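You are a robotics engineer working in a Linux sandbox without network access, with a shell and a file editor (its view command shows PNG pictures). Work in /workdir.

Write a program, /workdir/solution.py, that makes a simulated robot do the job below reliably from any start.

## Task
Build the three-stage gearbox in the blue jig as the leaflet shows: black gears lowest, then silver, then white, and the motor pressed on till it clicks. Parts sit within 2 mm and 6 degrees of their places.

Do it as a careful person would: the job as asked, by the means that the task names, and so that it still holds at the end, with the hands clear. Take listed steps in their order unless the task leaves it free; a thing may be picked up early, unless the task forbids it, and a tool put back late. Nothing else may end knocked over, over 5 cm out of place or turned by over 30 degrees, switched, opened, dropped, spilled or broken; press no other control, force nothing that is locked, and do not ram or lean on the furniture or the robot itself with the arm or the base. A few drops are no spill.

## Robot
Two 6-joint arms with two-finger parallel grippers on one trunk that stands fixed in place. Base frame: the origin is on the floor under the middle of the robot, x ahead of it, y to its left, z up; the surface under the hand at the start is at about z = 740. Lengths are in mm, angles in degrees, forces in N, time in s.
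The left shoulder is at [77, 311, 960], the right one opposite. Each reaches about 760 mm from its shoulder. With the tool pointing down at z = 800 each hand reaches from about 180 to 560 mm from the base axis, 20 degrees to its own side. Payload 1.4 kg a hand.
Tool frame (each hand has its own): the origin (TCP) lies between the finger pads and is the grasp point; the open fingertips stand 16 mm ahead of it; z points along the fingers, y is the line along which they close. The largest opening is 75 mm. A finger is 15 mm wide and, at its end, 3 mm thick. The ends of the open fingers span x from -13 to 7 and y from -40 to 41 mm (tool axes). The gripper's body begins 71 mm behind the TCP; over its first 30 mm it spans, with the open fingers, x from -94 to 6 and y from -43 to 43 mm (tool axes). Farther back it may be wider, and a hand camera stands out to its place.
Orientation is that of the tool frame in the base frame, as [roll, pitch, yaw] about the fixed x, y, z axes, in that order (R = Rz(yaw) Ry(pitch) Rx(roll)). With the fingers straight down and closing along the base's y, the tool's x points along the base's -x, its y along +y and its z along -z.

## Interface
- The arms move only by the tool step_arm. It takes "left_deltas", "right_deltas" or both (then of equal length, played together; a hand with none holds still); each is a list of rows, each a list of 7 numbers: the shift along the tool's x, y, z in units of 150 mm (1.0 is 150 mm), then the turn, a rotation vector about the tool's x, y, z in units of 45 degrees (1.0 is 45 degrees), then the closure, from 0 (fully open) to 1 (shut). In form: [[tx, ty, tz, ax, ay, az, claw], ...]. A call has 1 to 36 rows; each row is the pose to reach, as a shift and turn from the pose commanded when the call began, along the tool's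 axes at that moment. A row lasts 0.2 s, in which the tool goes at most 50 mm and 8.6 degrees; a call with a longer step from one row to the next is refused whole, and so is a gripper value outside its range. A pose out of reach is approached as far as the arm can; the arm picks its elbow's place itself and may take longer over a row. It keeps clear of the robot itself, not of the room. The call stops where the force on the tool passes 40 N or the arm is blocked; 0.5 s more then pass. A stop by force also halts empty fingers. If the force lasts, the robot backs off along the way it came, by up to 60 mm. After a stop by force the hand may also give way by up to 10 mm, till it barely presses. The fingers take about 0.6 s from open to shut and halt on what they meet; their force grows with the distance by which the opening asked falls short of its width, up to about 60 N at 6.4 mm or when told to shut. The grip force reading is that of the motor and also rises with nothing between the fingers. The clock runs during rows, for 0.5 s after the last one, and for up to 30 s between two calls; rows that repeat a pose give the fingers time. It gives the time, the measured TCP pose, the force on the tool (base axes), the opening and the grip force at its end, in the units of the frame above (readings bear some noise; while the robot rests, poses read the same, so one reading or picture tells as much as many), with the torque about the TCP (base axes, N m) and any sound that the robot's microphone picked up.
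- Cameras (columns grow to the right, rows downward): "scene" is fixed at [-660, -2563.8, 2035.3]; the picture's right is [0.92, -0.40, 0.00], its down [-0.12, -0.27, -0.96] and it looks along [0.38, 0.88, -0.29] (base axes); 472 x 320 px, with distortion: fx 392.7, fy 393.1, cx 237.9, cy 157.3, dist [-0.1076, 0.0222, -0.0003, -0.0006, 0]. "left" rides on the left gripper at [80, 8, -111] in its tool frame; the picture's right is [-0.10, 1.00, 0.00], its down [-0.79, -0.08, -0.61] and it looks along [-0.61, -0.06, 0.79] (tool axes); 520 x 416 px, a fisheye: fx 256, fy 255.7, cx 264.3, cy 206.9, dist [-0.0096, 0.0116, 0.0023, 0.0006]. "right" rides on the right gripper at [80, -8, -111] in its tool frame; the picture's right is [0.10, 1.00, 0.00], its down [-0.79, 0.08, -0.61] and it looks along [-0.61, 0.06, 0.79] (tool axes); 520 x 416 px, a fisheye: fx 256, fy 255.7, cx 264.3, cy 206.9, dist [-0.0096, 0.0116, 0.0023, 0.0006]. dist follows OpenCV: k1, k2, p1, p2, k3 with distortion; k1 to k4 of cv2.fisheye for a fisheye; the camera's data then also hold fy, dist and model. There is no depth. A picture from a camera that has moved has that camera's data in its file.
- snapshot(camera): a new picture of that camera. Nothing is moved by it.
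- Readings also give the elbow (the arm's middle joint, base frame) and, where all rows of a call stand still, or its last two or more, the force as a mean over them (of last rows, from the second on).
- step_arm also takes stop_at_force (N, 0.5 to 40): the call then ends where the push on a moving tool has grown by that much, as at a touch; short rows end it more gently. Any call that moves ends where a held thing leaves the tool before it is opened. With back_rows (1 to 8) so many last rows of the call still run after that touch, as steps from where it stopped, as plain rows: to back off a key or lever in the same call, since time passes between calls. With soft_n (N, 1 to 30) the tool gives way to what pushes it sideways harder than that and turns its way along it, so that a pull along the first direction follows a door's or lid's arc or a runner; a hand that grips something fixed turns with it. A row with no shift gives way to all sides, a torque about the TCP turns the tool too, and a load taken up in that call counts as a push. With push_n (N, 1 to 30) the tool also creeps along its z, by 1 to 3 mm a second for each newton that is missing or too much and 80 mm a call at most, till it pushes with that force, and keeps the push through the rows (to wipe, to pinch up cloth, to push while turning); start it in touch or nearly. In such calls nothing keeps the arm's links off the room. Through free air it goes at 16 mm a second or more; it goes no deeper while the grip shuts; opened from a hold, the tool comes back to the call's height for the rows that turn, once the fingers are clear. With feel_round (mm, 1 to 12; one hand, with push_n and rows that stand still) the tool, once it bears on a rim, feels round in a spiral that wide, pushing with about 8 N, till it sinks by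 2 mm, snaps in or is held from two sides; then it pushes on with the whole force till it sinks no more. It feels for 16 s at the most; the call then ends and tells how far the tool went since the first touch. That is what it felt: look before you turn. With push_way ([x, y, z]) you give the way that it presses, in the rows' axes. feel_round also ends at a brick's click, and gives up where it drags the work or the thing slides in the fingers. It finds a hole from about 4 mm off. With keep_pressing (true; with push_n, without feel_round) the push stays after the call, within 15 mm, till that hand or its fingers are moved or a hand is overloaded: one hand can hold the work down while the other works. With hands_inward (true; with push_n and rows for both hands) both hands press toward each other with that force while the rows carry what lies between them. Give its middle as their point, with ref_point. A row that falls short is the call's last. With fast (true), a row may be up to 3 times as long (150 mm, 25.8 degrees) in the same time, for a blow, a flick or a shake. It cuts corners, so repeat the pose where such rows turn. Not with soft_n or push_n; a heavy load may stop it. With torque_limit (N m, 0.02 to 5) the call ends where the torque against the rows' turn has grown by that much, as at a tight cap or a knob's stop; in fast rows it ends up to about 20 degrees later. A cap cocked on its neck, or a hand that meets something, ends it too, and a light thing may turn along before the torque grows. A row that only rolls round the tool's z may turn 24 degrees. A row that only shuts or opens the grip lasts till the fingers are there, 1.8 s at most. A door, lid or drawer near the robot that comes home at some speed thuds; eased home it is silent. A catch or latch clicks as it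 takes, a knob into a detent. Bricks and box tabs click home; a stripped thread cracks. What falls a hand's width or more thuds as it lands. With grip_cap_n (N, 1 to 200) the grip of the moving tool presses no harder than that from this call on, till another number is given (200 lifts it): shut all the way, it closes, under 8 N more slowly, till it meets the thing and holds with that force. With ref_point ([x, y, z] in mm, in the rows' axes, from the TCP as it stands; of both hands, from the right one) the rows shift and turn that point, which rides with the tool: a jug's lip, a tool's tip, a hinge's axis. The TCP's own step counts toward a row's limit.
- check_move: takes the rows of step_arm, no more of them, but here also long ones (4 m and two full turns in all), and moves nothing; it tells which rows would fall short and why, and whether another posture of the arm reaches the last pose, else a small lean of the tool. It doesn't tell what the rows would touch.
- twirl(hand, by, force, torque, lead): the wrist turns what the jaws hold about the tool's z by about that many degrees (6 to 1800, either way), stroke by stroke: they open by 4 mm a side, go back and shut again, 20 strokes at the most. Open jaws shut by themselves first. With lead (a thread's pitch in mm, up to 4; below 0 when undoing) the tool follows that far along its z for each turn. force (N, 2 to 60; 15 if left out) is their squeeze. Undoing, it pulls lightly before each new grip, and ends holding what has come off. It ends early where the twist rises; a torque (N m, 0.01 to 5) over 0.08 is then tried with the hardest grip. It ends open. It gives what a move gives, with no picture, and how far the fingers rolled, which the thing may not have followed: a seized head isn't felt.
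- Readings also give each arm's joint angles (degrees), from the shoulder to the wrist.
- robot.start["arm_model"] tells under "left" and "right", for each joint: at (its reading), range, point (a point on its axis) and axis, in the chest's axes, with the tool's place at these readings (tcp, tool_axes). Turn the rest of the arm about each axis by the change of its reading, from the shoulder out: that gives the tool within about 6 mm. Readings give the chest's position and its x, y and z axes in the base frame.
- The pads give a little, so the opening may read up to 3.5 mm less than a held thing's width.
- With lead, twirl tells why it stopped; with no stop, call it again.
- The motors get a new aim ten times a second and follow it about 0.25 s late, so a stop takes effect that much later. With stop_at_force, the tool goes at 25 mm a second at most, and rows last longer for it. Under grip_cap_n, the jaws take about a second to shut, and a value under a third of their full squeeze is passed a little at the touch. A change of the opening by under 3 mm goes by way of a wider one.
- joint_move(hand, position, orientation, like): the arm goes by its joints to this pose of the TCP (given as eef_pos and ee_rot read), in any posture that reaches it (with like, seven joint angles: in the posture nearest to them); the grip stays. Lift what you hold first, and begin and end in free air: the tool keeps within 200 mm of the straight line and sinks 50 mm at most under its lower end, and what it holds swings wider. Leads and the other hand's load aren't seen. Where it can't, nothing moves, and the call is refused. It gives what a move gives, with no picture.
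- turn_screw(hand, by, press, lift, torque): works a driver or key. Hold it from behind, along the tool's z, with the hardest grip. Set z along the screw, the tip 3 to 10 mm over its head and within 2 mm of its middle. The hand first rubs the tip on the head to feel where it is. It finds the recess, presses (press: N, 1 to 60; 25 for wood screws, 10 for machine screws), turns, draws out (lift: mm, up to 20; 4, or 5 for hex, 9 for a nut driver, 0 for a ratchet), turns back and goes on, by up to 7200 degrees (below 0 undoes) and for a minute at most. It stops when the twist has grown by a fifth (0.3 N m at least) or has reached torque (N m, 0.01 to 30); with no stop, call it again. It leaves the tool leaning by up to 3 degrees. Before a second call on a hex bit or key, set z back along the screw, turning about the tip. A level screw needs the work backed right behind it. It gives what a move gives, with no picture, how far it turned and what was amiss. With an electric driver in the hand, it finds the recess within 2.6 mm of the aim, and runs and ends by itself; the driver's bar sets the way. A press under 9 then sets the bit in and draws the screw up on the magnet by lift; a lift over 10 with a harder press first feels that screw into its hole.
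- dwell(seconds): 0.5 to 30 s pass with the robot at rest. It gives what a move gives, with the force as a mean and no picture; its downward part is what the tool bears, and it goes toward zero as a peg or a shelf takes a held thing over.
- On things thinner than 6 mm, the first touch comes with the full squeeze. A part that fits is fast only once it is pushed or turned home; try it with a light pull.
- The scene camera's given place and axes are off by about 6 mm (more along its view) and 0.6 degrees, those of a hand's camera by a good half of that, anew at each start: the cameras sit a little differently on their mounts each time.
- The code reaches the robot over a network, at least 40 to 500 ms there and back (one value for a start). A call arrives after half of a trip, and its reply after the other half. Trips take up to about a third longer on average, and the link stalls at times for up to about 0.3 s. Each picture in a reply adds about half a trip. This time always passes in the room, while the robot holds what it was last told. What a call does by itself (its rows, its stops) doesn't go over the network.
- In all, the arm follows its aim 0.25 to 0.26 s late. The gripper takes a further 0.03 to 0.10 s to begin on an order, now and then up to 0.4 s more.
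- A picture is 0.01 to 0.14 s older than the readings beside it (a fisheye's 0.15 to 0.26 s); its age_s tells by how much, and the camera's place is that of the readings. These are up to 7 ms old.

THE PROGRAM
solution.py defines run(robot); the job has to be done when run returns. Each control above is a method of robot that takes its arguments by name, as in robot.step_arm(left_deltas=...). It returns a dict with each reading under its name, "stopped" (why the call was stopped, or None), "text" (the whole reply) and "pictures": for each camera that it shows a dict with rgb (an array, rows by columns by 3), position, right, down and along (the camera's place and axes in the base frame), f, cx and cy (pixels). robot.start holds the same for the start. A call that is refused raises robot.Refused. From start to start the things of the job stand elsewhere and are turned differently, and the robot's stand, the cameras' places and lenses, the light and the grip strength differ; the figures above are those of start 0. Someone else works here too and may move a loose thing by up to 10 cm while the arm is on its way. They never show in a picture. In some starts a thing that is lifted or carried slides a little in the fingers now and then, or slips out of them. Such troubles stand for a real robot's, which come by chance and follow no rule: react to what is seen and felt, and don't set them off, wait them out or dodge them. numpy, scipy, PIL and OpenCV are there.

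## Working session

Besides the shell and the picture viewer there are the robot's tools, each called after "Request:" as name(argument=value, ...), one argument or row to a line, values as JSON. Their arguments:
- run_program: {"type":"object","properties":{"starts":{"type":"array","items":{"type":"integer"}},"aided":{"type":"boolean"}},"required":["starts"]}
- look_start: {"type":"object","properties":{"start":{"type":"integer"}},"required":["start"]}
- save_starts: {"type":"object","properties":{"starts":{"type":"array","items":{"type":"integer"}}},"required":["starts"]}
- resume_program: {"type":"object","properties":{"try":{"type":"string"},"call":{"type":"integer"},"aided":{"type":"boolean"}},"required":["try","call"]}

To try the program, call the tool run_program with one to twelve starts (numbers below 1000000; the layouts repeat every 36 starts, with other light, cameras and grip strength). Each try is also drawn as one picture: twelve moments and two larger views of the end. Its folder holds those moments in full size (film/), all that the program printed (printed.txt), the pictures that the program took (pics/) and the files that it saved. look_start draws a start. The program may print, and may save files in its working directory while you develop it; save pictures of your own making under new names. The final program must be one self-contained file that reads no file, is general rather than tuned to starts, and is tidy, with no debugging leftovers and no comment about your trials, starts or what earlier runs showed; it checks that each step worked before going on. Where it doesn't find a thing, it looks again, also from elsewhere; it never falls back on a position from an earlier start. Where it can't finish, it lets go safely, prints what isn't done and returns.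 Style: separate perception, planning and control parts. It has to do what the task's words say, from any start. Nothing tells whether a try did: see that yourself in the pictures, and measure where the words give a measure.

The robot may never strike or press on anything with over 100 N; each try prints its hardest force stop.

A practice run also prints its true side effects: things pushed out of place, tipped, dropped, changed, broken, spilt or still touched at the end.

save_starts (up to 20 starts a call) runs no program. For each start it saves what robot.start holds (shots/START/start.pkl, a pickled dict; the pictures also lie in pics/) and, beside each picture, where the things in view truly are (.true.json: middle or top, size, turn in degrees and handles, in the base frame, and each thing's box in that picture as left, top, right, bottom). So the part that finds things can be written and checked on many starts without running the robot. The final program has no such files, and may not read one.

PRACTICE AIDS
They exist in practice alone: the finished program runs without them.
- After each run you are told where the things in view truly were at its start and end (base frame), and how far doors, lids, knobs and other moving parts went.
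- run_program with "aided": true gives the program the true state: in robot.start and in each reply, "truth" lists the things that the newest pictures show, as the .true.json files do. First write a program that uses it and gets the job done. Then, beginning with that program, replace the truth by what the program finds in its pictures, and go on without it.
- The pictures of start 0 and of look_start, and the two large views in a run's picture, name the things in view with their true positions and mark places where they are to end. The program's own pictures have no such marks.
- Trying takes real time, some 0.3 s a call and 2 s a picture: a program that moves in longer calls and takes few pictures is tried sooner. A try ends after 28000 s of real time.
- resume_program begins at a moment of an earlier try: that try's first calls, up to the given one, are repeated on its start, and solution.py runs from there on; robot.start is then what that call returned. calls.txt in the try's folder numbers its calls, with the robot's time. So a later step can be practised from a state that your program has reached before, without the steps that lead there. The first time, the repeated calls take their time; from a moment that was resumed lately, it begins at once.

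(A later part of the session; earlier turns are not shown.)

```bash
cd /workdir; cat src/00_head.py src/10_solids.py src/11_things.py src/12_chain.py
```

```text
"""Builds the three-stage planetary gearbox in its jig.

The file has five parts:
  models      the shapes of the things and the kinematics of the arms,
  perception  finds things in the hand cameras' pictures and calibrates the arms on them,
  planning    chooses grasps, views and paths that are in reach and clear of everything,
  control     drives the soft arms against their joint friction,
  the job     takes the leaflet's steps in turn and checks each one.

Lengths are in mm and angles in degrees. A pose is a 4x4 matrix; a twist is a shift and a
rotation vector, six numbers. Joint angles are those of class Chain.
"""
import contextlib
import functools
import itertools
from dataclasses import dataclass, replace

import cv2
import numpy as np

TABLE = 740.0
RAD = np.pi / 180


class Setback(Exception):
    """A step did not go as planned and has to be tried again."""


def shift(x=0.0, y=0.0, z=0.0):
    """Pose(s) that only translate."""
    offset = np.stack(np.broadcast_arrays(x, y, z), -1)
    pose = np.zeros(offset.shape[:-1] + (4, 4)) + np.eye(4)
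    pose[..., :3, 3] = offset
    return pose


def turn(axis, degrees):
    """Pose(s) that only rotate, about 'x', 'y' or 'z'."""
    angle = np.asarray(degrees, float) * RAD
    i, j = {'x': (1, 2), 'y': (2, 0), 'z': (0, 1)}[axis]
    pose = np.zeros(angle.shape + (4, 4)) + np.eye(4)
    pose[..., i, i] = pose[..., j, j] = np.cos(angle)
    pose[..., j, i] = np.sin(angle)
    pose[..., i, j] = -np.sin(angle)
    return pose


def inverse(pose):
    return np.linalg.inv(pose)


def apply(pose, points):
    """Points moved by a pose."""
    return np.asarray(points, float) @ pose[:3, :3].T + pose[:3, 3]


def nudged(pose, twist):
    """The pose shifted by a twist and turned by it about its own origin."""
    out = pose.copy()
    out[:3, :3] = cv2.Rodrigues(np.asarray(twist[3:], float) * RAD)[0] @ pose[:3, :3]
    out[:3, 3] += twist[:3]
    return out


def difference(pose, origin):
    """The twist that nudges origin into pose."""
    rotation = pose[:3, :3] @ origin[:3, :3].T
    skew = (rotation - rotation.T)[[2, 0, 1], [1, 2, 0]] / 2
    cosine = (np.trace(rotation) - 1) / 2
    vector = skew if cosine > 0.9999 else cv2.Rodrigues(rotation)[0].ravel()
    return np.r_[pose[:3, 3] - origin[:3, 3], vector / RAD]


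def carried(lever):
    """The matrix that restates a twist about a point that lies at lever from its origin."""
    matrix = np.eye(6)
    matrix[:3, 3:] = np.cross(np.eye(3), lever).T * RAD
    return matrix


def turned(pose):
    """The matrix that restates a twist given in a pose's axes in the axes around it."""
    return np.kron(np.eye(2), pose[:3, :3])


def wrap(degrees, period=360.0):
    return (degrees + period / 2) % period - period / 2


def length(vectors):
    return np.sqrt(np.einsum('...i,...i', vectors, vectors))


def heading(vector):
    return np.arctan2(vector[..., 1], vector[..., 0]) / RAD


def tilt_of(pose):
    """How far the z axis leans from the vertical."""
    return np.arccos(np.clip(pose[..., 2, 2], -1, 1)) / RAD


# ================================================================ models

def clip_rays(planes, eye, rays):
    """Where rays from the eye enter and leave the convex body normal . point <= offset."""
    along = planes[:, :3] @ rays.T
    along[abs(along) < 1e-9] = 1e-9
    at = (planes[:, 3] - planes[:, :3] @ eye)[:, None] / along
    return np.where(along < 0, at, 0).max(0), np.where(along > 0, at, np.inf).min(0)


def box_planes(low, high):
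    return np.c_[np.vstack([-np.eye(3), np.eye(3)]), np.r_[-np.asarray(low), high]]


@dataclass
class Tube:
    """An upright hollow cylinder. Its faint edges, named as in outline(), are not looked for."""
    material: str
    inner: float
    outer: float
    bottom: float
    top: float
    x: float = 0.0
    y: float = 0.0
    faint: tuple = ()

    def cast(self, eye, rays, shrink=0.0):
        """How far along each ray it is met; infinite for a miss."""
        origin = eye[:2] - (self.x, self.y)
        a, b = rays[:, 0] ** 2 + rays[:, 1] ** 2 + 1e-12, rays[:, :2] @ origin

        def crossings(radius):
            root = np.sqrt(np.maximum(b * b - a * (origin @ origin - radius ** 2), 0))
            return (-b - root) / a, (-b + root) / a

        rise = np.where(abs(rays[:, 2]) < 1e-9, 1e-9, rays[:, 2])
        low, high = (self.bottom + shrink - eye[2]) / rise, (self.top - shrink - eye[2]) / rise
        enter, leave = crossings(self.outer - shrink)
        enter = np.maximum(np.maximum(enter, np.minimum(low, high)), 0)
        leave = np.minimum(leave, np.maximum(low, high))
        if self.inner:
            first, last = crossings(self.inner + shrink)
            enter = np.where((enter > first) & (enter < last), last, enter)
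        return np.where(enter < leave, enter, np.inf)

    def distance(self, points):
        radius = np.hypot(points[..., 0] - self.x, points[..., 1] - self.y)
        side = np.maximum(radius - self.outer, self.inner - radius if self.inner else -np.inf)
        end = np.maximum(points[..., 2] - self.top, self.bottom - points[..., 2])
        return np.hypot(np.maximum(side, 0), np.maximum(end, 0)) + np.minimum(np.maximum(side, end), 0)

    def rims(self):
        """Points round both of its ends."""
        circle = turn('z', np.linspace(0, 360, 4 + int(self.outer), endpoint=False))[:, :3, 0] * self.outer
        return np.vstack([circle + (self.x, self.y, z) for z in (self.bottom, self.top)])

    def outline(self, eye, step):
        """Points on the rims and flanks, their tangents, and the points moved off the end faces."""
        for name, radius, z, beyond in (('top', self.outer, self.top, .3), ('foot', self.outer, self.bottom, -.3),
                                        ('mouth', self.inner, self.top, .3), ('floor', self.inner, self.bottom, -.3)):
            if radius and name not in self.faint:
                angle = np.linspace(0, 2 * np.pi, max(8, int(2 * np.pi * radius / step)), endpoint=False)
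                c, s = np.cos(angle), np.sin(angle)
                points = np.c_[self.x + radius * c, self.y + radius * s, np.full(len(c), z)]
                yield points, np.c_[-s, c, 0 * c], points + (0, 0, -beyond)
        away = np.hypot(eye[0] - self.x, eye[1] - self.y)
        z = np.arange(self.bottom + step / 2, self.top - step / 4, step)
        if away > self.outer and 'flank' not in self.faint:
            for side in (-1, 1):
                angle = np.arctan2(eye[1] - self.y, eye[0] - self.x) + side * np.arccos(self.outer / away)
                points = np.c_[0 * z + self.x + self.outer * np.cos(angle), 0 * z + self.y + self.outer * np.sin(angle), z]
                yield points, np.c_[0 * z, 0 * z, 0 * z + 1], points


@dataclass
class Box:
    """An upright block, with the methods of Tube."""
    material: str
    half_x: float
    half_y: float
    bottom: float
    top: float
    x: float = 0.0
    y: float = 0.0
    faint: tuple = ()

    def corners(self):
        return (np.array([self.x - self.half_x, self.y - self.half_y, self.bottom]),
                np.array([self.x + self.half_x, self.y + self.half_y, self.top]))

    def cast(self, eye, rays, shrink=0.0):
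        low, high = self.corners()
        enter, leave = clip_rays(box_planes(low + shrink, high - shrink), eye, rays)
        return np.where(enter < leave, enter, np.inf)

    def distance(self, points):
        low, high = self.corners()
        out = np.maximum(low - points, points - high)
        return length(np.maximum(out, 0)) + np.minimum(out.max(-1), 0)

    def rims(self):
        low, high = self.corners()
        return np.array(list(itertools.product(*np.linspace(low[:2], high[:2], 5).T, (self.bottom, self.top))))

    def outline(self, eye, step):
        low, high = self.corners()
        for name, z, beyond in (('top', self.top, .3), ('foot', self.bottom, -.3)):
            for axis, side in itertools.product((0, 1), (low, high)):
                if name not in self.faint:
                    along = np.arange(low[axis] + 4, high[axis] - 4, 1.5 * step)
                    points = np.tile([*side[:2], z], (len(along), 1))
                    points[:, axis] = along
                    yield points, np.tile(np.eye(3)[axis], (len(along), 1)), points + (0, 0, -beyond)


class Solid:
    """A rigid shape made of tubes and boxes, standing on z = 0."""

    def __init__(self, *pieces):
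        self.pieces = pieces
        self.rims = np.vstack([p.rims() for p in pieces])
        self.height, self.radius = self.rims[:, 2].max(), length(self.rims[:, :2]).max()
        self.middle = np.array([0, 0, self.height / 2])
        self.extent = np.hypot(self.radius, self.height / 2)

    def cast(self, eye, rays, shrink=0.0):
        """How far along each ray the shape is met, and on which piece."""
        hits = np.array([p.cast(eye, rays, shrink) for p in self.pieces])
        return hits.min(0), hits.argmin(0)

    def distance(self, points):
        return np.min([p.distance(points) for p in self.pieces], 0)

    def outline(self, eye, step):
        """Points and tangents of the edges that are seen from the eye."""
        points, tangents, probes = map(np.vstack, zip(*(e for p in self.pieces for e in p.outline(eye, step))))
        seen = (self.distance(probes) > -0.1) & (self.cast(eye, points - eye, 0.12)[0] > 1)
        return points[seen], tangents[seen]


EAR, PIN_CIRCLE, PIN_LENGTH, DOWEL_LENGTH = 34.5, 16.0, 9.5, 5.5
PIN_ANGLES = (0.0, 120.0, 240.0)
ALL_FAINT = ('top', 'foot', 'mouth', 'floor', 'flank')


def ears(material, bottom, top, dowel='steel', faint=()):
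    """The two ears of a housing part, along x, with their dowels."""
    pieces = [Tube(material, 0, 6.1, bottom, top, x, faint=faint) for x in (-EAR, EAR)]
    return pieces + [Tube(dowel, 0, 2, top, top + DOWEL_LENGTH, x, faint=ALL_FAINT) for x in (-EAR, EAR) if dowel]


def pinned_disc(top):
    """The disc of the spindle or a carrier, with its three pins."""
    pins = [Tube('steel', 0, 1.8, top, top + PIN_LENGTH - 1, *turn('z', a)[:2, 0] * PIN_CIRCLE, faint=('foot',))
            for a in PIN_ANGLES]
    return [Tube('steel', 0, 21.5, top - 4.5, top, faint=('foot', 'flank')), *pins]


@dataclass(eq=False)
class Kind:
    """A sort of thing.

    Its shape repeats every period degrees about its axis (0: it is round). It is gripped where
    it is width wide, with the fingertips down to grip_height. Besides upright, it can rest at
    the given tilts.
    """
    name: str
    shape: Solid
    period: float
    count: int = 1
    width: float = 0.0
    grip_height: float = 0.0
    mass: float = 0.0
    tilts: tuple = ()

    def yaws(self, step):
        return np.arange(0, self.period or 1, step)


def ring(colour, height, dowel, mass):
    shape = Solid(Tube(colour, 23.3, 29, 0, height), *ears(colour, 0, height, dowel))
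    return Kind(f'{colour} ring', shape, 180, 1, 58, 5, mass)


JIG = Kind('jig', Solid(Tube('blue', 21.6, 29, 8, 47, faint=('floor',)), *ears('blue', 8, 47),
                        Box('grey', 63, 49, 0, 8, faint=('foot',))), 180)
KIT_PLATE = Kind('kit plate', Solid(
    Box('cream', 137.5, 101.2, 0, 6, faint=('foot',)),
    Tube('white', 5.4, 11, 6, 35.6, -87, 48.6, ('foot', 'floor', 'flank')),
    Tube('white', 8.9, 17.3, 6, 14, 61, -50.8, ('foot', 'floor', 'flank')),
    Tube('white', 16, 20, 6, 11, -61, -51.5, ALL_FAINT),
    *[Tube('white', 8, 12, 6, 9, x, 48, ALL_FAINT) for x in (0, 87)],
    *[Tube('steel', 0, 5, 6, 7.5, x, y, ALL_FAINT) for x in (-131.5, 131.5) for y in (-95.3, 95.3)]), 360)
TRAY = Kind('tray', Solid(Box('blue', 100, 80, 0, 4, faint=ALL_FAINT),
                          *[Box('blue', 1.5, 80, 4, 12, x, 0, ('foot',)) for x in (-98.5, 98.5)],
                          *[Box('blue', 100, 1.5, 4, 12, 0, y, ('foot',)) for y in (-78.5, 78.5)]), 180)
LEAFLET = Kind('leaflet', Solid(*[Box('paper', 96 - 9 * k, 212, 0, 34 * k + 34, 9 * k, 0, ALL_FAINT) for k in range(8)]), 360)

STAND = Kind('robot stand', Solid(Box('dark', 168, 450, 0, 862)), 360)

COVER = Kind('cover', Solid(Tube('silver', 13, 29, 25.5, 33.5, faint=('foot', 'floor', 'flank')),
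                            Tube('silver', 13, 18, 16, 25.5, faint=ALL_FAINT),
                            Tube('silver', 6, 14.8, 0, 25.5, faint=('top', 'mouth', 'floor')),
                            *ears('silver', 25.5, 33.5, faint=('foot', 'flank'))), 180, 1, 58, 27, 0.08, (15, 62))
BEARING = Kind('bearing', Solid(Tube('silver', 11, 13, 7.2, 8, faint=('foot', 'mouth', 'floor', 'flank')),
                                Tube('red', 7.3, 11, 7.2, 8, faint=('foot', 'floor', 'flank')),
                                Tube('silver', 5, 7.3, 7.2, 8, faint=('top', 'foot', 'floor', 'flank')),
                                Tube('mirror', 5, 13, 0, 7.2, faint=ALL_FAINT)), 0, 1, 26, 3, 0.02)
SPINDLE = Kind('spindle', Solid(*pinned_disc(50.5), Tube('mirror', 0, 5, 0, 46, faint=('top', 'foot'))),
               120, 1, 43, 45, 0.09, (70,))
CARRIER = Kind('carrier', Solid(*pinned_disc(14.2), Tube('mirror', 0, 7.8, 0, 9.7, faint=ALL_FAINT)),
               120, 2, 43, 9.5, 0.075, (31,))
MOTOR = Kind('motor', Solid(Tube('dark', 0, 29, 9.5, 14.5, faint=('foot', 'flank')),
                            Tube('olive', 0, 18.4, 14.5, 52, faint=('top', 'foot')),
                            Tube('steel', 0, 18.2, 52, 62, faint=('top', 'foot')),
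                            Tube('dark', 0, 18.3, 62, 72, faint=('foot',)),
                            Tube('steel', 0, 6.1, 72, 75, faint=('foot', 'flank')),
                            Tube('mirror', 0, 7.8, 0, 9.5, faint=ALL_FAINT),
                            *ears('dark', 9.5, 14.5, None, ('foot', 'flank'))), 180, 1, 38, 28, 0.23, (25, 100))
PLANET = Kind('planet', Solid(Tube('gear', 2.5, 8.2, 0, 9.6, faint=('floor',))), 0, 9, 15, 2.5, 0.01)
RINGS = [ring('black', 17.3, 'steel', 0.14), ring('silver', 14.4, 'steel', 0.12), ring('white', 15.4, 'white', 0.02)]
LARGE_PARTS, SMALL_PARTS = [COVER, SPINDLE, CARRIER, MOTOR, *RINGS], [BEARING, PLANET]
PARTS = LARGE_PARTS + SMALL_PARTS


@dataclass(eq=False)
class Thing:
    """Something on the bench or in a hand. Its place is in the base frame, or in the tool
    frame of the arm whose Sensor is its holder. Its shade is its log brightness."""
    kind: Kind
    place: np.ndarray
    holder: object = None
    shade: float = 0.0
    inspected: bool = False
    fitted: bool = False

    @property
    def pose(self):
        return self.holder.present_tool() @ self.place if self.holder else self.place

    def middle(self):
        return apply(self.pose, self.kind.shape.middle)

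    def correct(self, twist):
        self.place = nudged(self.place, twist)

    def terms(self, point):
        """Its twist about a point with the errors that the Belief holds, as (member, Jacobian) pairs."""
        own, holder = carried(point - self.pose[:3, 3]), self.holder
        if not holder:
            return [(self, own)]
        return [(self, own @ turned(holder.present_tool())), (holder, holder.tool_jacobian(holder.q, holder.play, point))]


class Gripper:
    """The shape of a hand in its tool frame."""
    TIP = 16.0
    WIDEST = 75.0

    @classmethod
    def hides(cls, eye, rays, opening, margin=1.5):
        """How far along each ray from the hand's own camera the hand is met; infinite for a miss."""
        bodies = [box_planes((-97, -85, -200), (7, 85, -68))]
        for side in (-1, 1):
            bodies.append(np.array([[1, 0, 0, 7], [0, 0, 1, cls.TIP], [-.64, 0, .77, 14.2], [0, 0, -1, 70],
                                    [0, -side, 0, -opening / 2], [0, .93 * side, .37, .93 * (opening / 2 + 2) + 5.9]]))
        hits = [clip_rays(planes + (0, 0, 0, margin), eye, rays) for planes in bodies]
        return np.min([np.where(enter < leave, enter, np.inf) for enter, leave in hits], 0)


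class Chain:
    """One arm's kinematics, from the robot's own description of it.

    The six angles are the swing, the upper arm's lean from the vertical, the bend of the elbow,
    the wrist's pitch and yaw, and the tool's roll; they mean the same for both arms.
    """
    JOINTS = [0, 1, 3, 4, 5, 6]
    AXES = 'zyyyxz'

    def __init__(self, model, chest):
        points = np.array(model['point'])[self.JOINTS] + chest
        axes = np.array(model['axis'])[self.JOINTS]
        tool = shift(*(model['tcp'] + chest))
        tool[:3, :3] = np.array(model['tool_axes']).T
        wrist = points[5] + tool[:3, 2] * ((points[4] - points[5]) @ tool[:3, 2])
        self.base = np.r_[points[0, :2], points[1, 2]]
        self.shoulder = length(points[1] - self.base)
        self.upper, self.fore = length(points[2:4] - points[1:3])
        self.link = length(np.cross(wrist - points[3], axes[3]))
        self.offset = tool[:3, :3].T @ (tool[:3, 3] - wrist)
        self.links = [shift(*self.base), shift(x=self.shoulder), shift(z=self.upper),
                      shift(z=self.fore), shift(z=self.link), np.eye(4)]
        angles = self.solve(tool)
        self.sign = np.sign((self.axes(angles)[0] * axes).sum(1))
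        self.zero = np.array(model['at'])[self.JOINTS] - self.sign * angles
        ends = self.sign * (np.array(model['range'])[self.JOINTS].T - self.zero)
        self.low, self.high = ends.min(0), ends.max(0)

    def angles(self, reading):
        return self.sign * (np.array(reading)[self.JOINTS] - self.zero)

    def frames(self, q):
        """The poses of the six links and of the tool, for one or many sets of angles."""
        out = [np.eye(4)]
        for j, (link, axis) in enumerate(zip(self.links, self.AXES)):
            out.append(out[-1] @ link @ turn(axis, np.asarray(q)[..., j]))
        return out[1:] + [out[-1] @ shift(*self.offset)]

    def tool(self, q):
        return self.frames(q)[-1]

    def axes(self, q):
        """The direction of each joint's axis, and a point on it."""
        frames = self.frames(q)[:6]
        return (np.array([f[:3, 'xyz'.index(a)] for f, a in zip(frames, self.AXES)]),
                np.array([f[:3, 3] for f in frames]))

    def jacobian(self, q, point):
        """The twist about a point for one degree of each joint."""
        axes, origins = self.axes(q)
        return np.vstack([np.cross(axes, point - origins).T * RAD, axes.T])

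    def solve(self, tool):
        """The angles for tool pose(s), elbow up. Out of reach the elbow's bend is negative."""
        wrist = tool[..., :3, 3] - tool[..., :3, :3] @ self.offset - self.base
        swing = heading(wrist)
        local = turn('z', -swing)[..., :3, :3] @ tool[..., :3, :3]
        pitch = np.arctan2(local[..., 0, 2], local[..., 2, 2]) % (2 * np.pi)
        out = length(wrist[..., :2]) - self.shoulder - self.link * np.sin(pitch)
        up = wrist[..., 2] - self.link * np.cos(pitch)
        cosine = (out ** 2 + up ** 2 - self.upper ** 2 - self.fore ** 2) / (2 * self.upper * self.fore)
        bend = np.arccos(np.clip(cosine, -1, 1))
        lean = np.arctan2(out, up) - np.arctan2(self.fore * np.sin(bend), self.upper + self.fore * np.cos(bend))
        yaw = -np.arcsin(np.clip(local[..., 1, 2], -1, 1))
        roll = np.arctan2(local[..., 1, 0], local[..., 1, 1])
        bend_or_lack = bend - np.sqrt(2 * np.maximum(cosine - 1, 0))
        return np.stack([swing * RAD, lean, bend_or_lack, pitch - lean - bend, yaw, roll], -1) / RAD

    def margin(self, q):
        """How far the angles are from the nearest limit, a straight elbow counted as one."""
        return np.minimum(np.minimum(q - self.low, self.high - q).min(-1), q[..., 2] - 4)
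```

```bash
cd /workdir; cat src/20_picture.py src/21_belief.py src/22_edges.py src/23_colours.py
```

```text
# ================================================================ perception

class Picture:
    """A picture of a hand camera, with the state of its arm."""

    def __init__(self, data, sensor, play, opening):
        self.rgb = data['rgb']
        self.focal = np.array([data['f'], data['fy']])
        self.centre = np.array([data['cx'], data['cy']])
        self.lens = np.r_[np.array(data['dist'])[3::-1], 1]
        self.sensor, self.play, self.opening = sensor, play.copy(), opening
        self.q = sensor.chain.solve(self.stated_pose(data) @ inverse(sensor.mount))
        red, green, blue = cv2.split(np.float32(self.rgb))
        self.contrast = np.dstack([green - (red + blue) / 2, 0.6 * (blue - red), 0.117 * (red + green + blue)])
        self.place()

    @staticmethod
    def stated_pose(data):
        pose = shift(*data['position'])
        u, _, v = np.linalg.svd(np.array([data['right'], data['down'], data['along']]).T)
        pose[:3, :3] = u @ v
        return pose

    def place(self):
        """Takes the camera's pose from the arm's present calibration."""
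        self.tool = self.sensor.tool(self.q, self.play)
        self.pose = self.tool @ self.sensor.true_mount()
        self.eye = self.pose[:3, 3]

    def project(self, points):
        local = (points - self.eye) @ self.pose[:3, :3]
        radius = length(local[..., :2]) + 1e-9
        angle = np.arctan2(radius, local[..., 2])
        return self.centre + self.focal * local[..., :2] * (angle * np.polyval(self.lens, angle ** 2) / radius)[..., None]

    def rays(self, pixels):
        flat = (pixels - self.centre) / self.focal
        angle = radius = length(flat) + 1e-9
        for _ in range(4):
            angle = radius / np.polyval(self.lens, angle ** 2)
        return np.concatenate([flat * (np.sin(angle) / radius)[..., None], np.cos(angle)[..., None]], -1) @ self.pose[:3, :3].T

    def at_height(self, pixels, z):
        """The points at a height that the pixels show."""
        rays = self.rays(pixels)
        return self.eye + rays * ((z - self.eye[2]) / np.minimum(rays[..., 2], -1e-3))[..., None]

    def shows(self, points, margin=1.5):
        """Whether points lie in the picture and are not hidden by the hand."""
        pixels = self.project(points)
        inside = ((pixels > 3) & (pixels < np.array(self.rgb.shape[1::-1]) - 4)).all(1) & (length(pixels - self.centre) < 270)
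        to_tool = inverse(self.tool)
        eye = apply(to_tool, self.eye)
        return inside & (Gripper.hides(eye, apply(to_tool, points) - eye, self.opening, margin) > 1)

    def cast(self, thing, rays, shrink=0.0):
        """How far along each ray a thing is met, and on which of its pieces."""
        return thing.kind.shape.cast(apply(inverse(thing.pose), self.eye), rays @ thing.pose[:3, :3], shrink)

    def pixel_size(self, point):
        return length(point - self.eye) / self.focal[0]


class Belief:
    """A Kalman filter over the errors of the arms' calibrations and of the things' poses.

    Each member owns a block of the state and takes up its corrections through correct().
    """

    def __init__(self):
        self.blocks = {}
        self.covariance = np.zeros((0, 0))

    def reset(self, member, covariance):
        """Starts a member's block anew, unrelated to all others."""
        if member not in self.blocks:
            self.blocks[member] = len(self.covariance) + np.arange(len(covariance))
            self.covariance = np.pad(self.covariance, (0, len(covariance)))
        block = self.blocks[member]
        self.covariance[block] = self.covariance[:, block] = 0
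        self.covariance[np.ix_(block, block)] = covariance

    def drop(self, member):
        block = self.blocks.pop(member)
        self.covariance = np.delete(np.delete(self.covariance, block, 0), block, 1)
        self.blocks = {other: rows - len(block) * (rows[0] > block[0]) for other, rows in self.blocks.items()}

    def derive(self, member, rows, noise):
        """Replaces a member's block by a linear function of the state, plus noise."""
        block, shared = self.blocks[member], rows @ self.covariance
        self.covariance[block], self.covariance[:, block] = shared, shared.T
        self.covariance[np.ix_(block, block)] = shared @ rows.T + noise

    def fade(self, member, part, keep, variance):
        """Lets a part of a block decay toward its resting variance."""
        block = self.blocks[member][part]
        self.covariance[block] *= keep[:, None]
        self.covariance[:, block] *= keep
        self.covariance[block, block] += (1 - keep ** 2) * variance

    def rows(self, *terms):
        """A measurement's Jacobian, from (member, Jacobian on its block) pairs."""
        rows = np.zeros((len(terms[0][1]), len(self.covariance)))
        for member, jacobian in terms:
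            rows[:, self.blocks[member]] += jacobian
        return rows

    def spread(self, rows):
        return rows @ self.covariance @ rows.T

    def update(self, rows, residual, noise):
        shared = self.covariance @ rows.T
        gain = np.linalg.solve(rows @ shared + noise, shared.T).T
        self.covariance -= gain @ shared.T
        self.covariance = (self.covariance + self.covariance.T) / 2
        correction = gain @ residual
        for member, block in self.blocks.items():
            member.correct(correction[block])


class Sensor:
    """Where an arm's tool and camera truly are, given the angles that its motors read.

    A joint's true angle differs by an offset, a gain, its sag under the hand's weight, the play
    of its gears and a small drift that changes as the arm moves. The arm's foot and the
    camera's mount are a little out of place too. The errors nearly cancel in the position of
    the tool in the middle of the work space, where the arm was calibrated.
    """
    FOOT, MOUNT, JOINTS, PLAY, DRIFT = slice(0, 6), slice(6, 12), slice(12, 42), slice(30, 36), slice(36, 42)
    SPREAD = np.r_[[15] * 3, .3, .45, .01, 3, 2.5, 3.3, [.25] * 3, .35, .7, .5, 2.4, 1.5, 2.2, [.1] * 6,
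                   .01, .1, .15, .35, .3, .3, [.04] * 6, .06, .05, .04, .08, .06, .1]
    HALF_PLAY = np.array([.17, .04, .02, .04, .06, .12])
    USUAL = np.r_[0, 0, 0, .15, -.9, np.zeros(8), .75, -.1, 1, np.zeros(9), .08, -.1, .35, .65, 0,
                  -HALF_PLAY, np.zeros(6)]
    MID_POSTURE = np.array([0, 30, 70, 60, 0, 0])
    HAND_WEIGHT_AT = (-44, 0, -130)

    def __init__(self, chain, q, picture, belief):
        self.chain, self.belief = chain, belief
        self.mount = inverse(chain.tool(q)) @ Picture.stated_pose(picture)
        self.values = self.USUAL.copy()
        self.mat_colour = 90 * np.array(MAT_COLOUR)
        self.q, self.play = q, np.zeros(6)
        belief.reset(self, np.diag(self.SPREAD ** 2))
        middle = shift(chain.base[0] + 320, chain.base[1], TABLE + 60) @ turn('y', 180)
        q = chain.solve(middle)
        belief.update(belief.rows((self, self.tool_jacobian(q, self.play, middle[:3, 3])[:3])),
                      (middle - self.tool(q, self.play))[:3, 3] + (0.3, 0.8, -1.5), np.diag([1.5, 2.5, 2.5]) ** 2)

    def correct(self, change):
        self.values += change

    def moved_to(self, q, play):
        travel = abs(q - self.q) + 3 * abs(play - self.play)
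        keep = np.exp(-travel / 12 - length(travel) / 60)
        self.belief.fade(self, self.DRIFT, keep, self.SPREAD[self.DRIFT] ** 2)
        self.values[self.DRIFT] *= keep
        self.q, self.play = q, play

    def terms(self, q, play):
        """The change of each true angle with each of the joints' error values."""
        lever = -self.chain.jacobian(q, apply(self.chain.tool(q), self.HAND_WEIGHT_AT))[2] / RAD / 100
        return np.hstack([np.diag(t) for t in (np.ones(6), (q - self.MID_POSTURE) / 50, lever, play, np.ones(6))])

    def foot(self):
        return nudged(shift(*self.chain.base), self.values[self.FOOT]) @ shift(*-self.chain.base)

    def true_mount(self):
        return nudged(self.mount, self.values[self.MOUNT])

    def true_angles(self, q, play=np.zeros(6)):
        return q + self.terms(q, play) @ self.values[self.JOINTS]

    def tool(self, q, play):
        return self.foot() @ self.chain.tool(self.true_angles(q, play))

    def present_tool(self):
        return self.tool(self.q, self.play)

    def solve(self, tool, play=np.zeros(6)):
        """The motor angles that bring the tool truly to a pose."""
        q = true = self.chain.solve(inverse(self.foot()) @ tool)
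        for _ in range(2):
            q = true - self.terms(q, play) @ self.values[self.JOINTS]
        return q

    def tool_jacobian(self, q, play, point):
        """The tool's twist about a point with each error value."""
        terms, foot = self.terms(q, play), self.foot()
        joints = self.chain.jacobian(q + terms @ self.values[self.JOINTS], apply(inverse(foot), point))
        return np.hstack([carried(point - apply(foot, self.chain.base)), np.zeros((6, 6)), turned(foot) @ joints @ terms])

    def camera_jacobian(self, picture, point):
        """The camera's twist about a point with each error value."""
        jacobian = self.tool_jacobian(picture.q, picture.play, point)
        jacobian[:, self.MOUNT] = carried(point - picture.eye) @ turned(picture.tool)
        return jacobian


def visible_edges(picture, thing, others):
    """Points on a thing's edges that the picture shows: their pixels, their normals there, and
    how far each moves along its normal with a twist of the thing."""
    shape = thing.kind.shape
    step = max(1.8 * picture.pixel_size(thing.pose[:3, 3]), shape.radius / 40)
    points, tangents = shape.outline(apply(inverse(thing.pose), picture.eye), step)
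    points, tangents = apply(thing.pose, points), tangents @ thing.pose[:3, :3].T
    seen = picture.shows(points)
    for other in others:
        seen &= picture.cast(other, points - picture.eye, 0.3)[0] > 1
    points, tangents = points[seen], tangents[seen]
    pixels = picture.project(points)
    slopes = picture.project(points[:, None] + 0.1 * np.eye(3)) - pixels[:, None]
    along = np.einsum('ni,nij->nj', tangents, slopes)
    normals = along[:, ::-1] * (1, -1) / (length(along)[:, None] + 1e-9)
    motion = np.einsum('nij,nj->ni', slopes, normals) * 10
    return pixels, normals, np.c_[motion, np.cross(points - thing.pose[:3, 3], motion) * RAD]


def nearest_edges(picture, pixels, normals, spread):
    """The offset along each normal of the best edge within about spread pixels, and its strength."""
    offsets = np.arange(-2.5 * spread - 2, 2.5 * spread + 2.01, 0.5)
    line = pixels[:, None] + offsets[:, None] * normals[:, None]
    beside = normals[:, None, ::-1] * (1, -1)
    profile = sum(cv2.remap(picture.contrast, (line + k * beside).astype(np.float32), None, cv2.INTER_CUBIC,
                            borderMode=cv2.BORDER_REPLICATE) for k in (-1, 0, 1))
    slope = length(profile[:, 4:] - profile[:, :-4]) / 6
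    before, middle, after = slope[:, :-2], slope[:, 1:-1], slope[:, 2:]
    score = middle * ((middle >= before) & (middle > after)) * np.exp(-0.5 * (offsets[3:-3] / spread) ** 2)
    best = np.arange(len(pixels)), score.argmax(1)
    fraction = (before[best] - after[best]) / (2 * (before[best] - 2 * middle[best] + after[best]) - 1e-9)
    return offsets[3:-3][best[1]] + 0.5 * np.clip(fraction, -1, 1), middle[best] * (score[best] > 0)


def coarse_twist(picture, thing, others, prior):
    """The likely twist that shifts the thing's outline onto the picture's strongest edges."""
    middle = apply(thing.pose, thing.kind.shape.middle)
    slopes = (picture.project(middle + np.eye(3)) - picture.project(middle)).T @ carried(middle - thing.pose[:3, 3])[:3]
    spread = slopes @ prior @ slopes.T + np.eye(2)
    reach = int(min(3 * np.sqrt(spread.diagonal().max()), 40))
    pixels, normals, _ = visible_edges(picture, thing, others)
    if reach < 5 or len(pixels) < 8:
        return np.zeros(6)
    every = len(pixels) // 150 + 1
    pixels, normals = pixels[::every], normals[::every].astype(np.float32)
    shifts = np.mgrid[-reach:reach + 1, -reach:reach + 1].reshape(2, -1).T
    where = (pixels + shifts[:, None]).astype(np.float32)
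    smooth = cv2.GaussianBlur(picture.contrast, (0, 0), 0.8)
    slope = sum(cv2.remap(cv2.Sobel(smooth, -1, 1 - k, k), where, None, cv2.INTER_NEAREST) * normals[:, k, None] for k in (0, 1))
    score = np.sqrt(np.minimum(length(slope), 100)).mean(1) * (1 - 0.012 * (shifts @ inverse(spread) * shifts).sum(1))
    return prior @ slopes.T @ inverse(spread) @ shifts[score.argmax()]


@dataclass
class Fit:
    """What a picture tells of a thing's twist, relative to the camera, from its expected pose."""
    pose: np.ndarray
    measured: np.ndarray = None
    noise: np.ndarray = None
    support: float = 0.0
    count: int = 0
    surprise: float = np.inf

    @property
    def good(self):
        return self.support > 0.45 and self.surprise < 40


def fit_edges(picture, thing, prior, others=()):
    """Fits a thing's outline to a picture; prior is the covariance of its twist."""
    twist = coarse_twist(picture, thing, others, prior)
    prior_weight = inverse(prior)
    for spread in (3, 2, 1.5, 1.2, 1, 1):
        pixels, normals, jacobian = visible_edges(picture, Thing(thing.kind, nudged(thing.pose, twist)), others)
        if len(pixels) < 12:
            return Fit(thing.pose)
        spread = min(spread, 1 + 2 * np.sqrt((jacobian @ prior * jacobian).sum(1).mean()))
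        offsets, strength = nearest_edges(picture, pixels, normals, spread)
        wanted = offsets + jacobian @ twist
        for _ in range(3):
            miss = wanted - jacobian @ twist
            weight = np.minimum(strength / 6, 1) / (1 + (miss / (0.45 * spread)) ** 2) / 0.6 ** 2
            information, pull = jacobian.T * weight @ jacobian, jacobian.T * weight @ wanted
            twist = np.linalg.solve(information + prior_weight, pull)
    pose = nudged(thing.pose, twist)
    ray = apply(pose, thing.kind.shape.middle) - picture.eye
    bias = np.diag([.12 ** 2] * 3 + [(8 / thing.kind.shape.radius) ** 2] * 3)
    bias[:3, :3] += np.outer(ray, ray) * (0.15 / thing.kind.shape.radius) ** 2
    noise = inverse(information + 1e-5 * np.eye(6))
    measured = noise @ (pull + 1e-5 * twist)
    return Fit(pose, measured, noise + bias, np.mean((abs(miss) < 0.8) * np.minimum(strength / 3, 1)), len(pixels),
               measured @ np.linalg.solve(prior + noise + bias, measured))


def ear_yaw(picture, thing, others):
    """The turn about its axis that lays a housing part's ears on the picture's edges."""
    def support(yaw):
        pixels, normals, jacobian = visible_edges(picture, Thing(thing.kind, thing.pose @ turn('z', yaw)), others)
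        ear = abs(jacobian[:, 3:] @ thing.pose[:3, 2]) > 1e-3
        if not ear.any():
            return 0
        offsets, strength = nearest_edges(picture, pixels[ear], normals[ear], 1.2)
        return np.sum(np.exp(-(offsets / 1.5) ** 2) * np.sqrt(np.minimum(strength / 8, 1)) - 0.4)

    return max(range(-90, 90, 3), key=support)


def pin_yaw(picture, disc):
    """The turn about its axis that lays a disc's three pins on the picture's small spots."""
    level = np.log(picture.rgb.mean(2) + 15)
    size = int(3.2 / picture.pixel_size(disc.middle())) * 2 + 3
    spots = cv2.morphologyEx(level, cv2.MORPH_TOPHAT, cv2.getStructuringElement(cv2.MORPH_ELLIPSE, (size, size)))
    spots += cv2.morphologyEx(level, cv2.MORPH_BLACKHAT, cv2.getStructuringElement(cv2.MORPH_ELLIPSE, (size, size)))
    heights = disc.kind.shape.height - np.array([0, 1, 2, 4, 6])
    yaws = np.arange(-60, 300, 3)
    points = np.einsum('aij,hj->ahi', (disc.pose @ turn('z', yaws))[:, :3], np.array([(PIN_CIRCLE, 0, z, 1) for z in heights]))
    strength = cv2.remap(cv2.GaussianBlur(spots, (0, 0), 0.7), np.float32(picture.project(points)), None, cv2.INTER_LINEAR)
    return yaws[np.sqrt(strength).mean(1).reshape(3, -1).sum(0).argmax()]


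# Each material's log brightness, greenness and blueness, and their spreads, balanced on the mat.
COLOURS = {
    'mat': ((-.25, .58, -.23), (.3, .1, .05)),
    'blue': ((.15, .36, .57), (.4, .07, .1)),
    'grey': ((.3, .04, .07), (.25, .06, .05)),
    'cream': ((.87, -.03, -.08), (.13, .04, .03)),
    'paper': ((.75, 0, -.04), (.3, .05, .04)),
    'white': ((.72, 0, -.06), (.3, .06, .04)),
    'silver': ((.22, .04, .01), (.3, .07, .04)),
    'steel': ((-.03, .03, .01), (.36, .07, .04)),
    'glare': ((.8, 0, 0), (.6, .08, .055)),
    'mirror': ((-.3, .25, -.1), (.5, .22, .1)),
    'dark': ((-.7, .04, .01), (.3, .07, .05)),
    'black': ((-1.25, .13, .01), (.4, .13, .08)),
    'black on blue': ((-1.2, .22, .3), (.35, .1, .15)),
    'olive': ((-.52, .06, -.1), (.38, .08, .08)),
    'red': ((-.1, -.45, -.02), (.3, .3, .05)),
}
LOOKS = {'gear': ('black', 'black on blue', 'dark', 'grey', 'silver', 'white'), 'steel': ('steel', 'glare'), 'silver': ('silver', 'glare')}
MAT_COLOUR = (.47, 1, .79)
PLANET_SHADES = {'black': -1.0, 'silver': 0.35, 'white': 0.85}


class Sight:
    """A picture as colours: how well each material fits each pixel, and how well the things
    that are already known explain it."""
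    FARTHEST, MOST_GAIN = 520, 3.0

    def __init__(self, picture):
        picture.place()
        self.picture, self.size = picture, picture.rgb.shape[:2]
        pixels = np.mgrid[:self.size[1], :self.size[0]].T.astype(np.float32)
        self.rays = np.float16(picture.rays(pixels))
        self.ground = picture.at_height(pixels[1::3, 1::3], TABLE)
        away = length(self.ground - picture.eye)
        seen = picture.shows(self.ground.reshape(-1, 3), 3).reshape(away.shape)
        red, green, blue = cv2.split(np.float32(picture.rgb[1::3, 1::3]))
        self.mat = seen & (away < 1000) & (green > 1.4 * red) & (green > 1.1 * blue)
        if self.mat.sum() > 300:
            picture.sensor.mat_colour = np.median(picture.rgb[1::3, 1::3][self.mat], 0)
        red, green, blue = cv2.split(picture.rgb * np.float32(MAT_COLOUR / picture.sensor.mat_colour))
        level = (red + green + blue) / 3
        colours = np.log(level + .08), (green - red) / (level + .12), (blue - green) / (level + .12)
        fits = {material: self.fit(colours, material) for material in COLOURS}
        fits.update({material: np.max([fits[look] for look in looks], 0) for material, looks in LOOKS.items()})
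        self.explained = np.maximum(fits['mat'], np.max(list(fits.values()), 0) - self.MOST_GAIN)
        self.shades, self.fits = np.float16(colours[0]), {material: np.float16(fit) for material, fit in fits.items()}
        self.open = self.enlarged(seen & (away < self.FARTHEST), self.size)

    @staticmethod
    def enlarged(mask, size):
        return cv2.resize(np.uint8(mask), size[::-1], interpolation=cv2.INTER_NEAREST) > 0

    @staticmethod
    def fit(colours, material):
        """The log likelihood of each pixel's colour, with heavy tails."""
        usual, spread = np.float32(COLOURS[material])
        distance = sum(((colour - mean) / sigma) ** 2 for colour, mean, sigma in zip(colours, usual, spread))
        return -3.5 * np.log1p(distance / 4) - np.log(spread).sum()

    def mat_points(self):
        """Points on the table where large stretches of mat are seen."""
        solid = cv2.erode(np.uint8(self.mat), np.ones((2, 2)))
        _, labels, stats, _ = cv2.connectedComponentsWithStats(solid)
        return self.ground[self.mat & (solid > 0) & (stats[labels, cv2.CC_STAT_AREA] > 300)][:, :2]

    def keep_within(self, table):
        """Leaves out what lies beyond the table."""
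        self.open &= self.enlarged(table.margin(self.ground) > 3, self.size)

    def render(self, thing, margin=0):
        """The window of the picture round a thing, and a mask in it for each of its materials."""
        shape = thing.kind.shape
        pixels = self.picture.project(apply(thing.pose, shape.rims))
        low, high = (np.clip(end, 0, self.size[::-1]).astype(int) for end in (pixels.min(0) - margin, pixels.max(0) + margin + 2))
        window = slice(low[1], high[1]), slice(low[0], high[0])
        step = int(np.sqrt(np.prod(high - low) / 6000)) + 1
        rays = np.float32(self.rays[window][step // 2::step, step // 2::step])
        if not rays.size:
            return window, {}
        distance, piece = self.picture.cast(thing, rays.reshape(-1, 3))
        materials = np.array([p.material for p in shape.pieces])
        masks = {m: (np.isfinite(distance) & (materials == m)[piece]).reshape(rays.shape[:2]) for m in set(materials)}
        return window, {m: np.float32(self.enlarged(mask, (high - low)[::-1])) for m, mask in masks.items()}

    def explain(self, thing):
        """Takes a thing as known."""
        window, masks = self.render(thing, 4)
        for material, mask in masks.items():
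            near = cv2.dilate(mask, np.ones((7, 7))) > 0
            if thing.kind in PARTS or thing.kind is LEAFLET:
                self.open[window] &= ~near
            self.explained[window][near] = np.maximum(self.explained[window], self.fits[material][window])[near]

    def gain(self, material, window=np.s_[:, :]):
        """How much better a material fits each pixel than what is known."""
        return np.maximum(self.fits[material][window] - self.explained[window], -self.MOST_GAIN) * self.open[window]

    def match(self, thing, slack):
        """The best gain of a thing's shape within slack pixels of where it is, the number of
        pixels that it covers, and the pixel of its middle there. Its blurred border counts little."""
        middle = self.picture.project(thing.middle())
        if length(thing.middle() - self.picture.eye) > self.FARTHEST + 50:
            return 0.0, 0.0, middle
        window, masks = self.render(thing)
        if not masks or not self.open[window].any():
            return 0.0, 0.0, middle
        core = cv2.blur(sum(masks.values()), (3, 3), borderType=cv2.BORDER_CONSTANT) ** 4
        masks = {material: mask * core for material, mask in masks.items()}
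        wider = tuple(slice(max(w.start - slack, 0), min(w.stop + slack, n)) for w, n in zip(window, self.size))
        scores = sum(cv2.matchTemplate(self.gain(m, wider), mask, cv2.TM_CCORR) for m, mask in masks.items())
        row, column = np.unravel_index(scores.argmax(), scores.shape)
        moved = (wider[1].start + column - window[1].start, wider[0].start + row - window[0].start)
        return scores.max(), (sum(masks.values()) * self.open[window]).sum(), middle + moved

    def brightness(self, thing):
        """The log brightness of the pixels that a thing covers."""
        window, masks = self.render(thing)
        return self.shades[window][(sum(masks.values()) > 0) & self.open[window]]

    def blobs(self, materials):
        """The unexplained patches of some materials: their middles, areas and spans, in pixels."""
        better = np.max([self.gain(material) for material in materials], 0) > 1
        solid = cv2.morphologyEx(np.uint8(better), cv2.MORPH_OPEN, np.ones((3, 3)))
        _, _, stats, middles = cv2.connectedComponentsWithStats(cv2.dilate(solid, np.ones((3, 3))))
        return zip(middles[1:], stats[1:, cv2.CC_STAT_AREA], stats[1:, 2:4].max(1))
```

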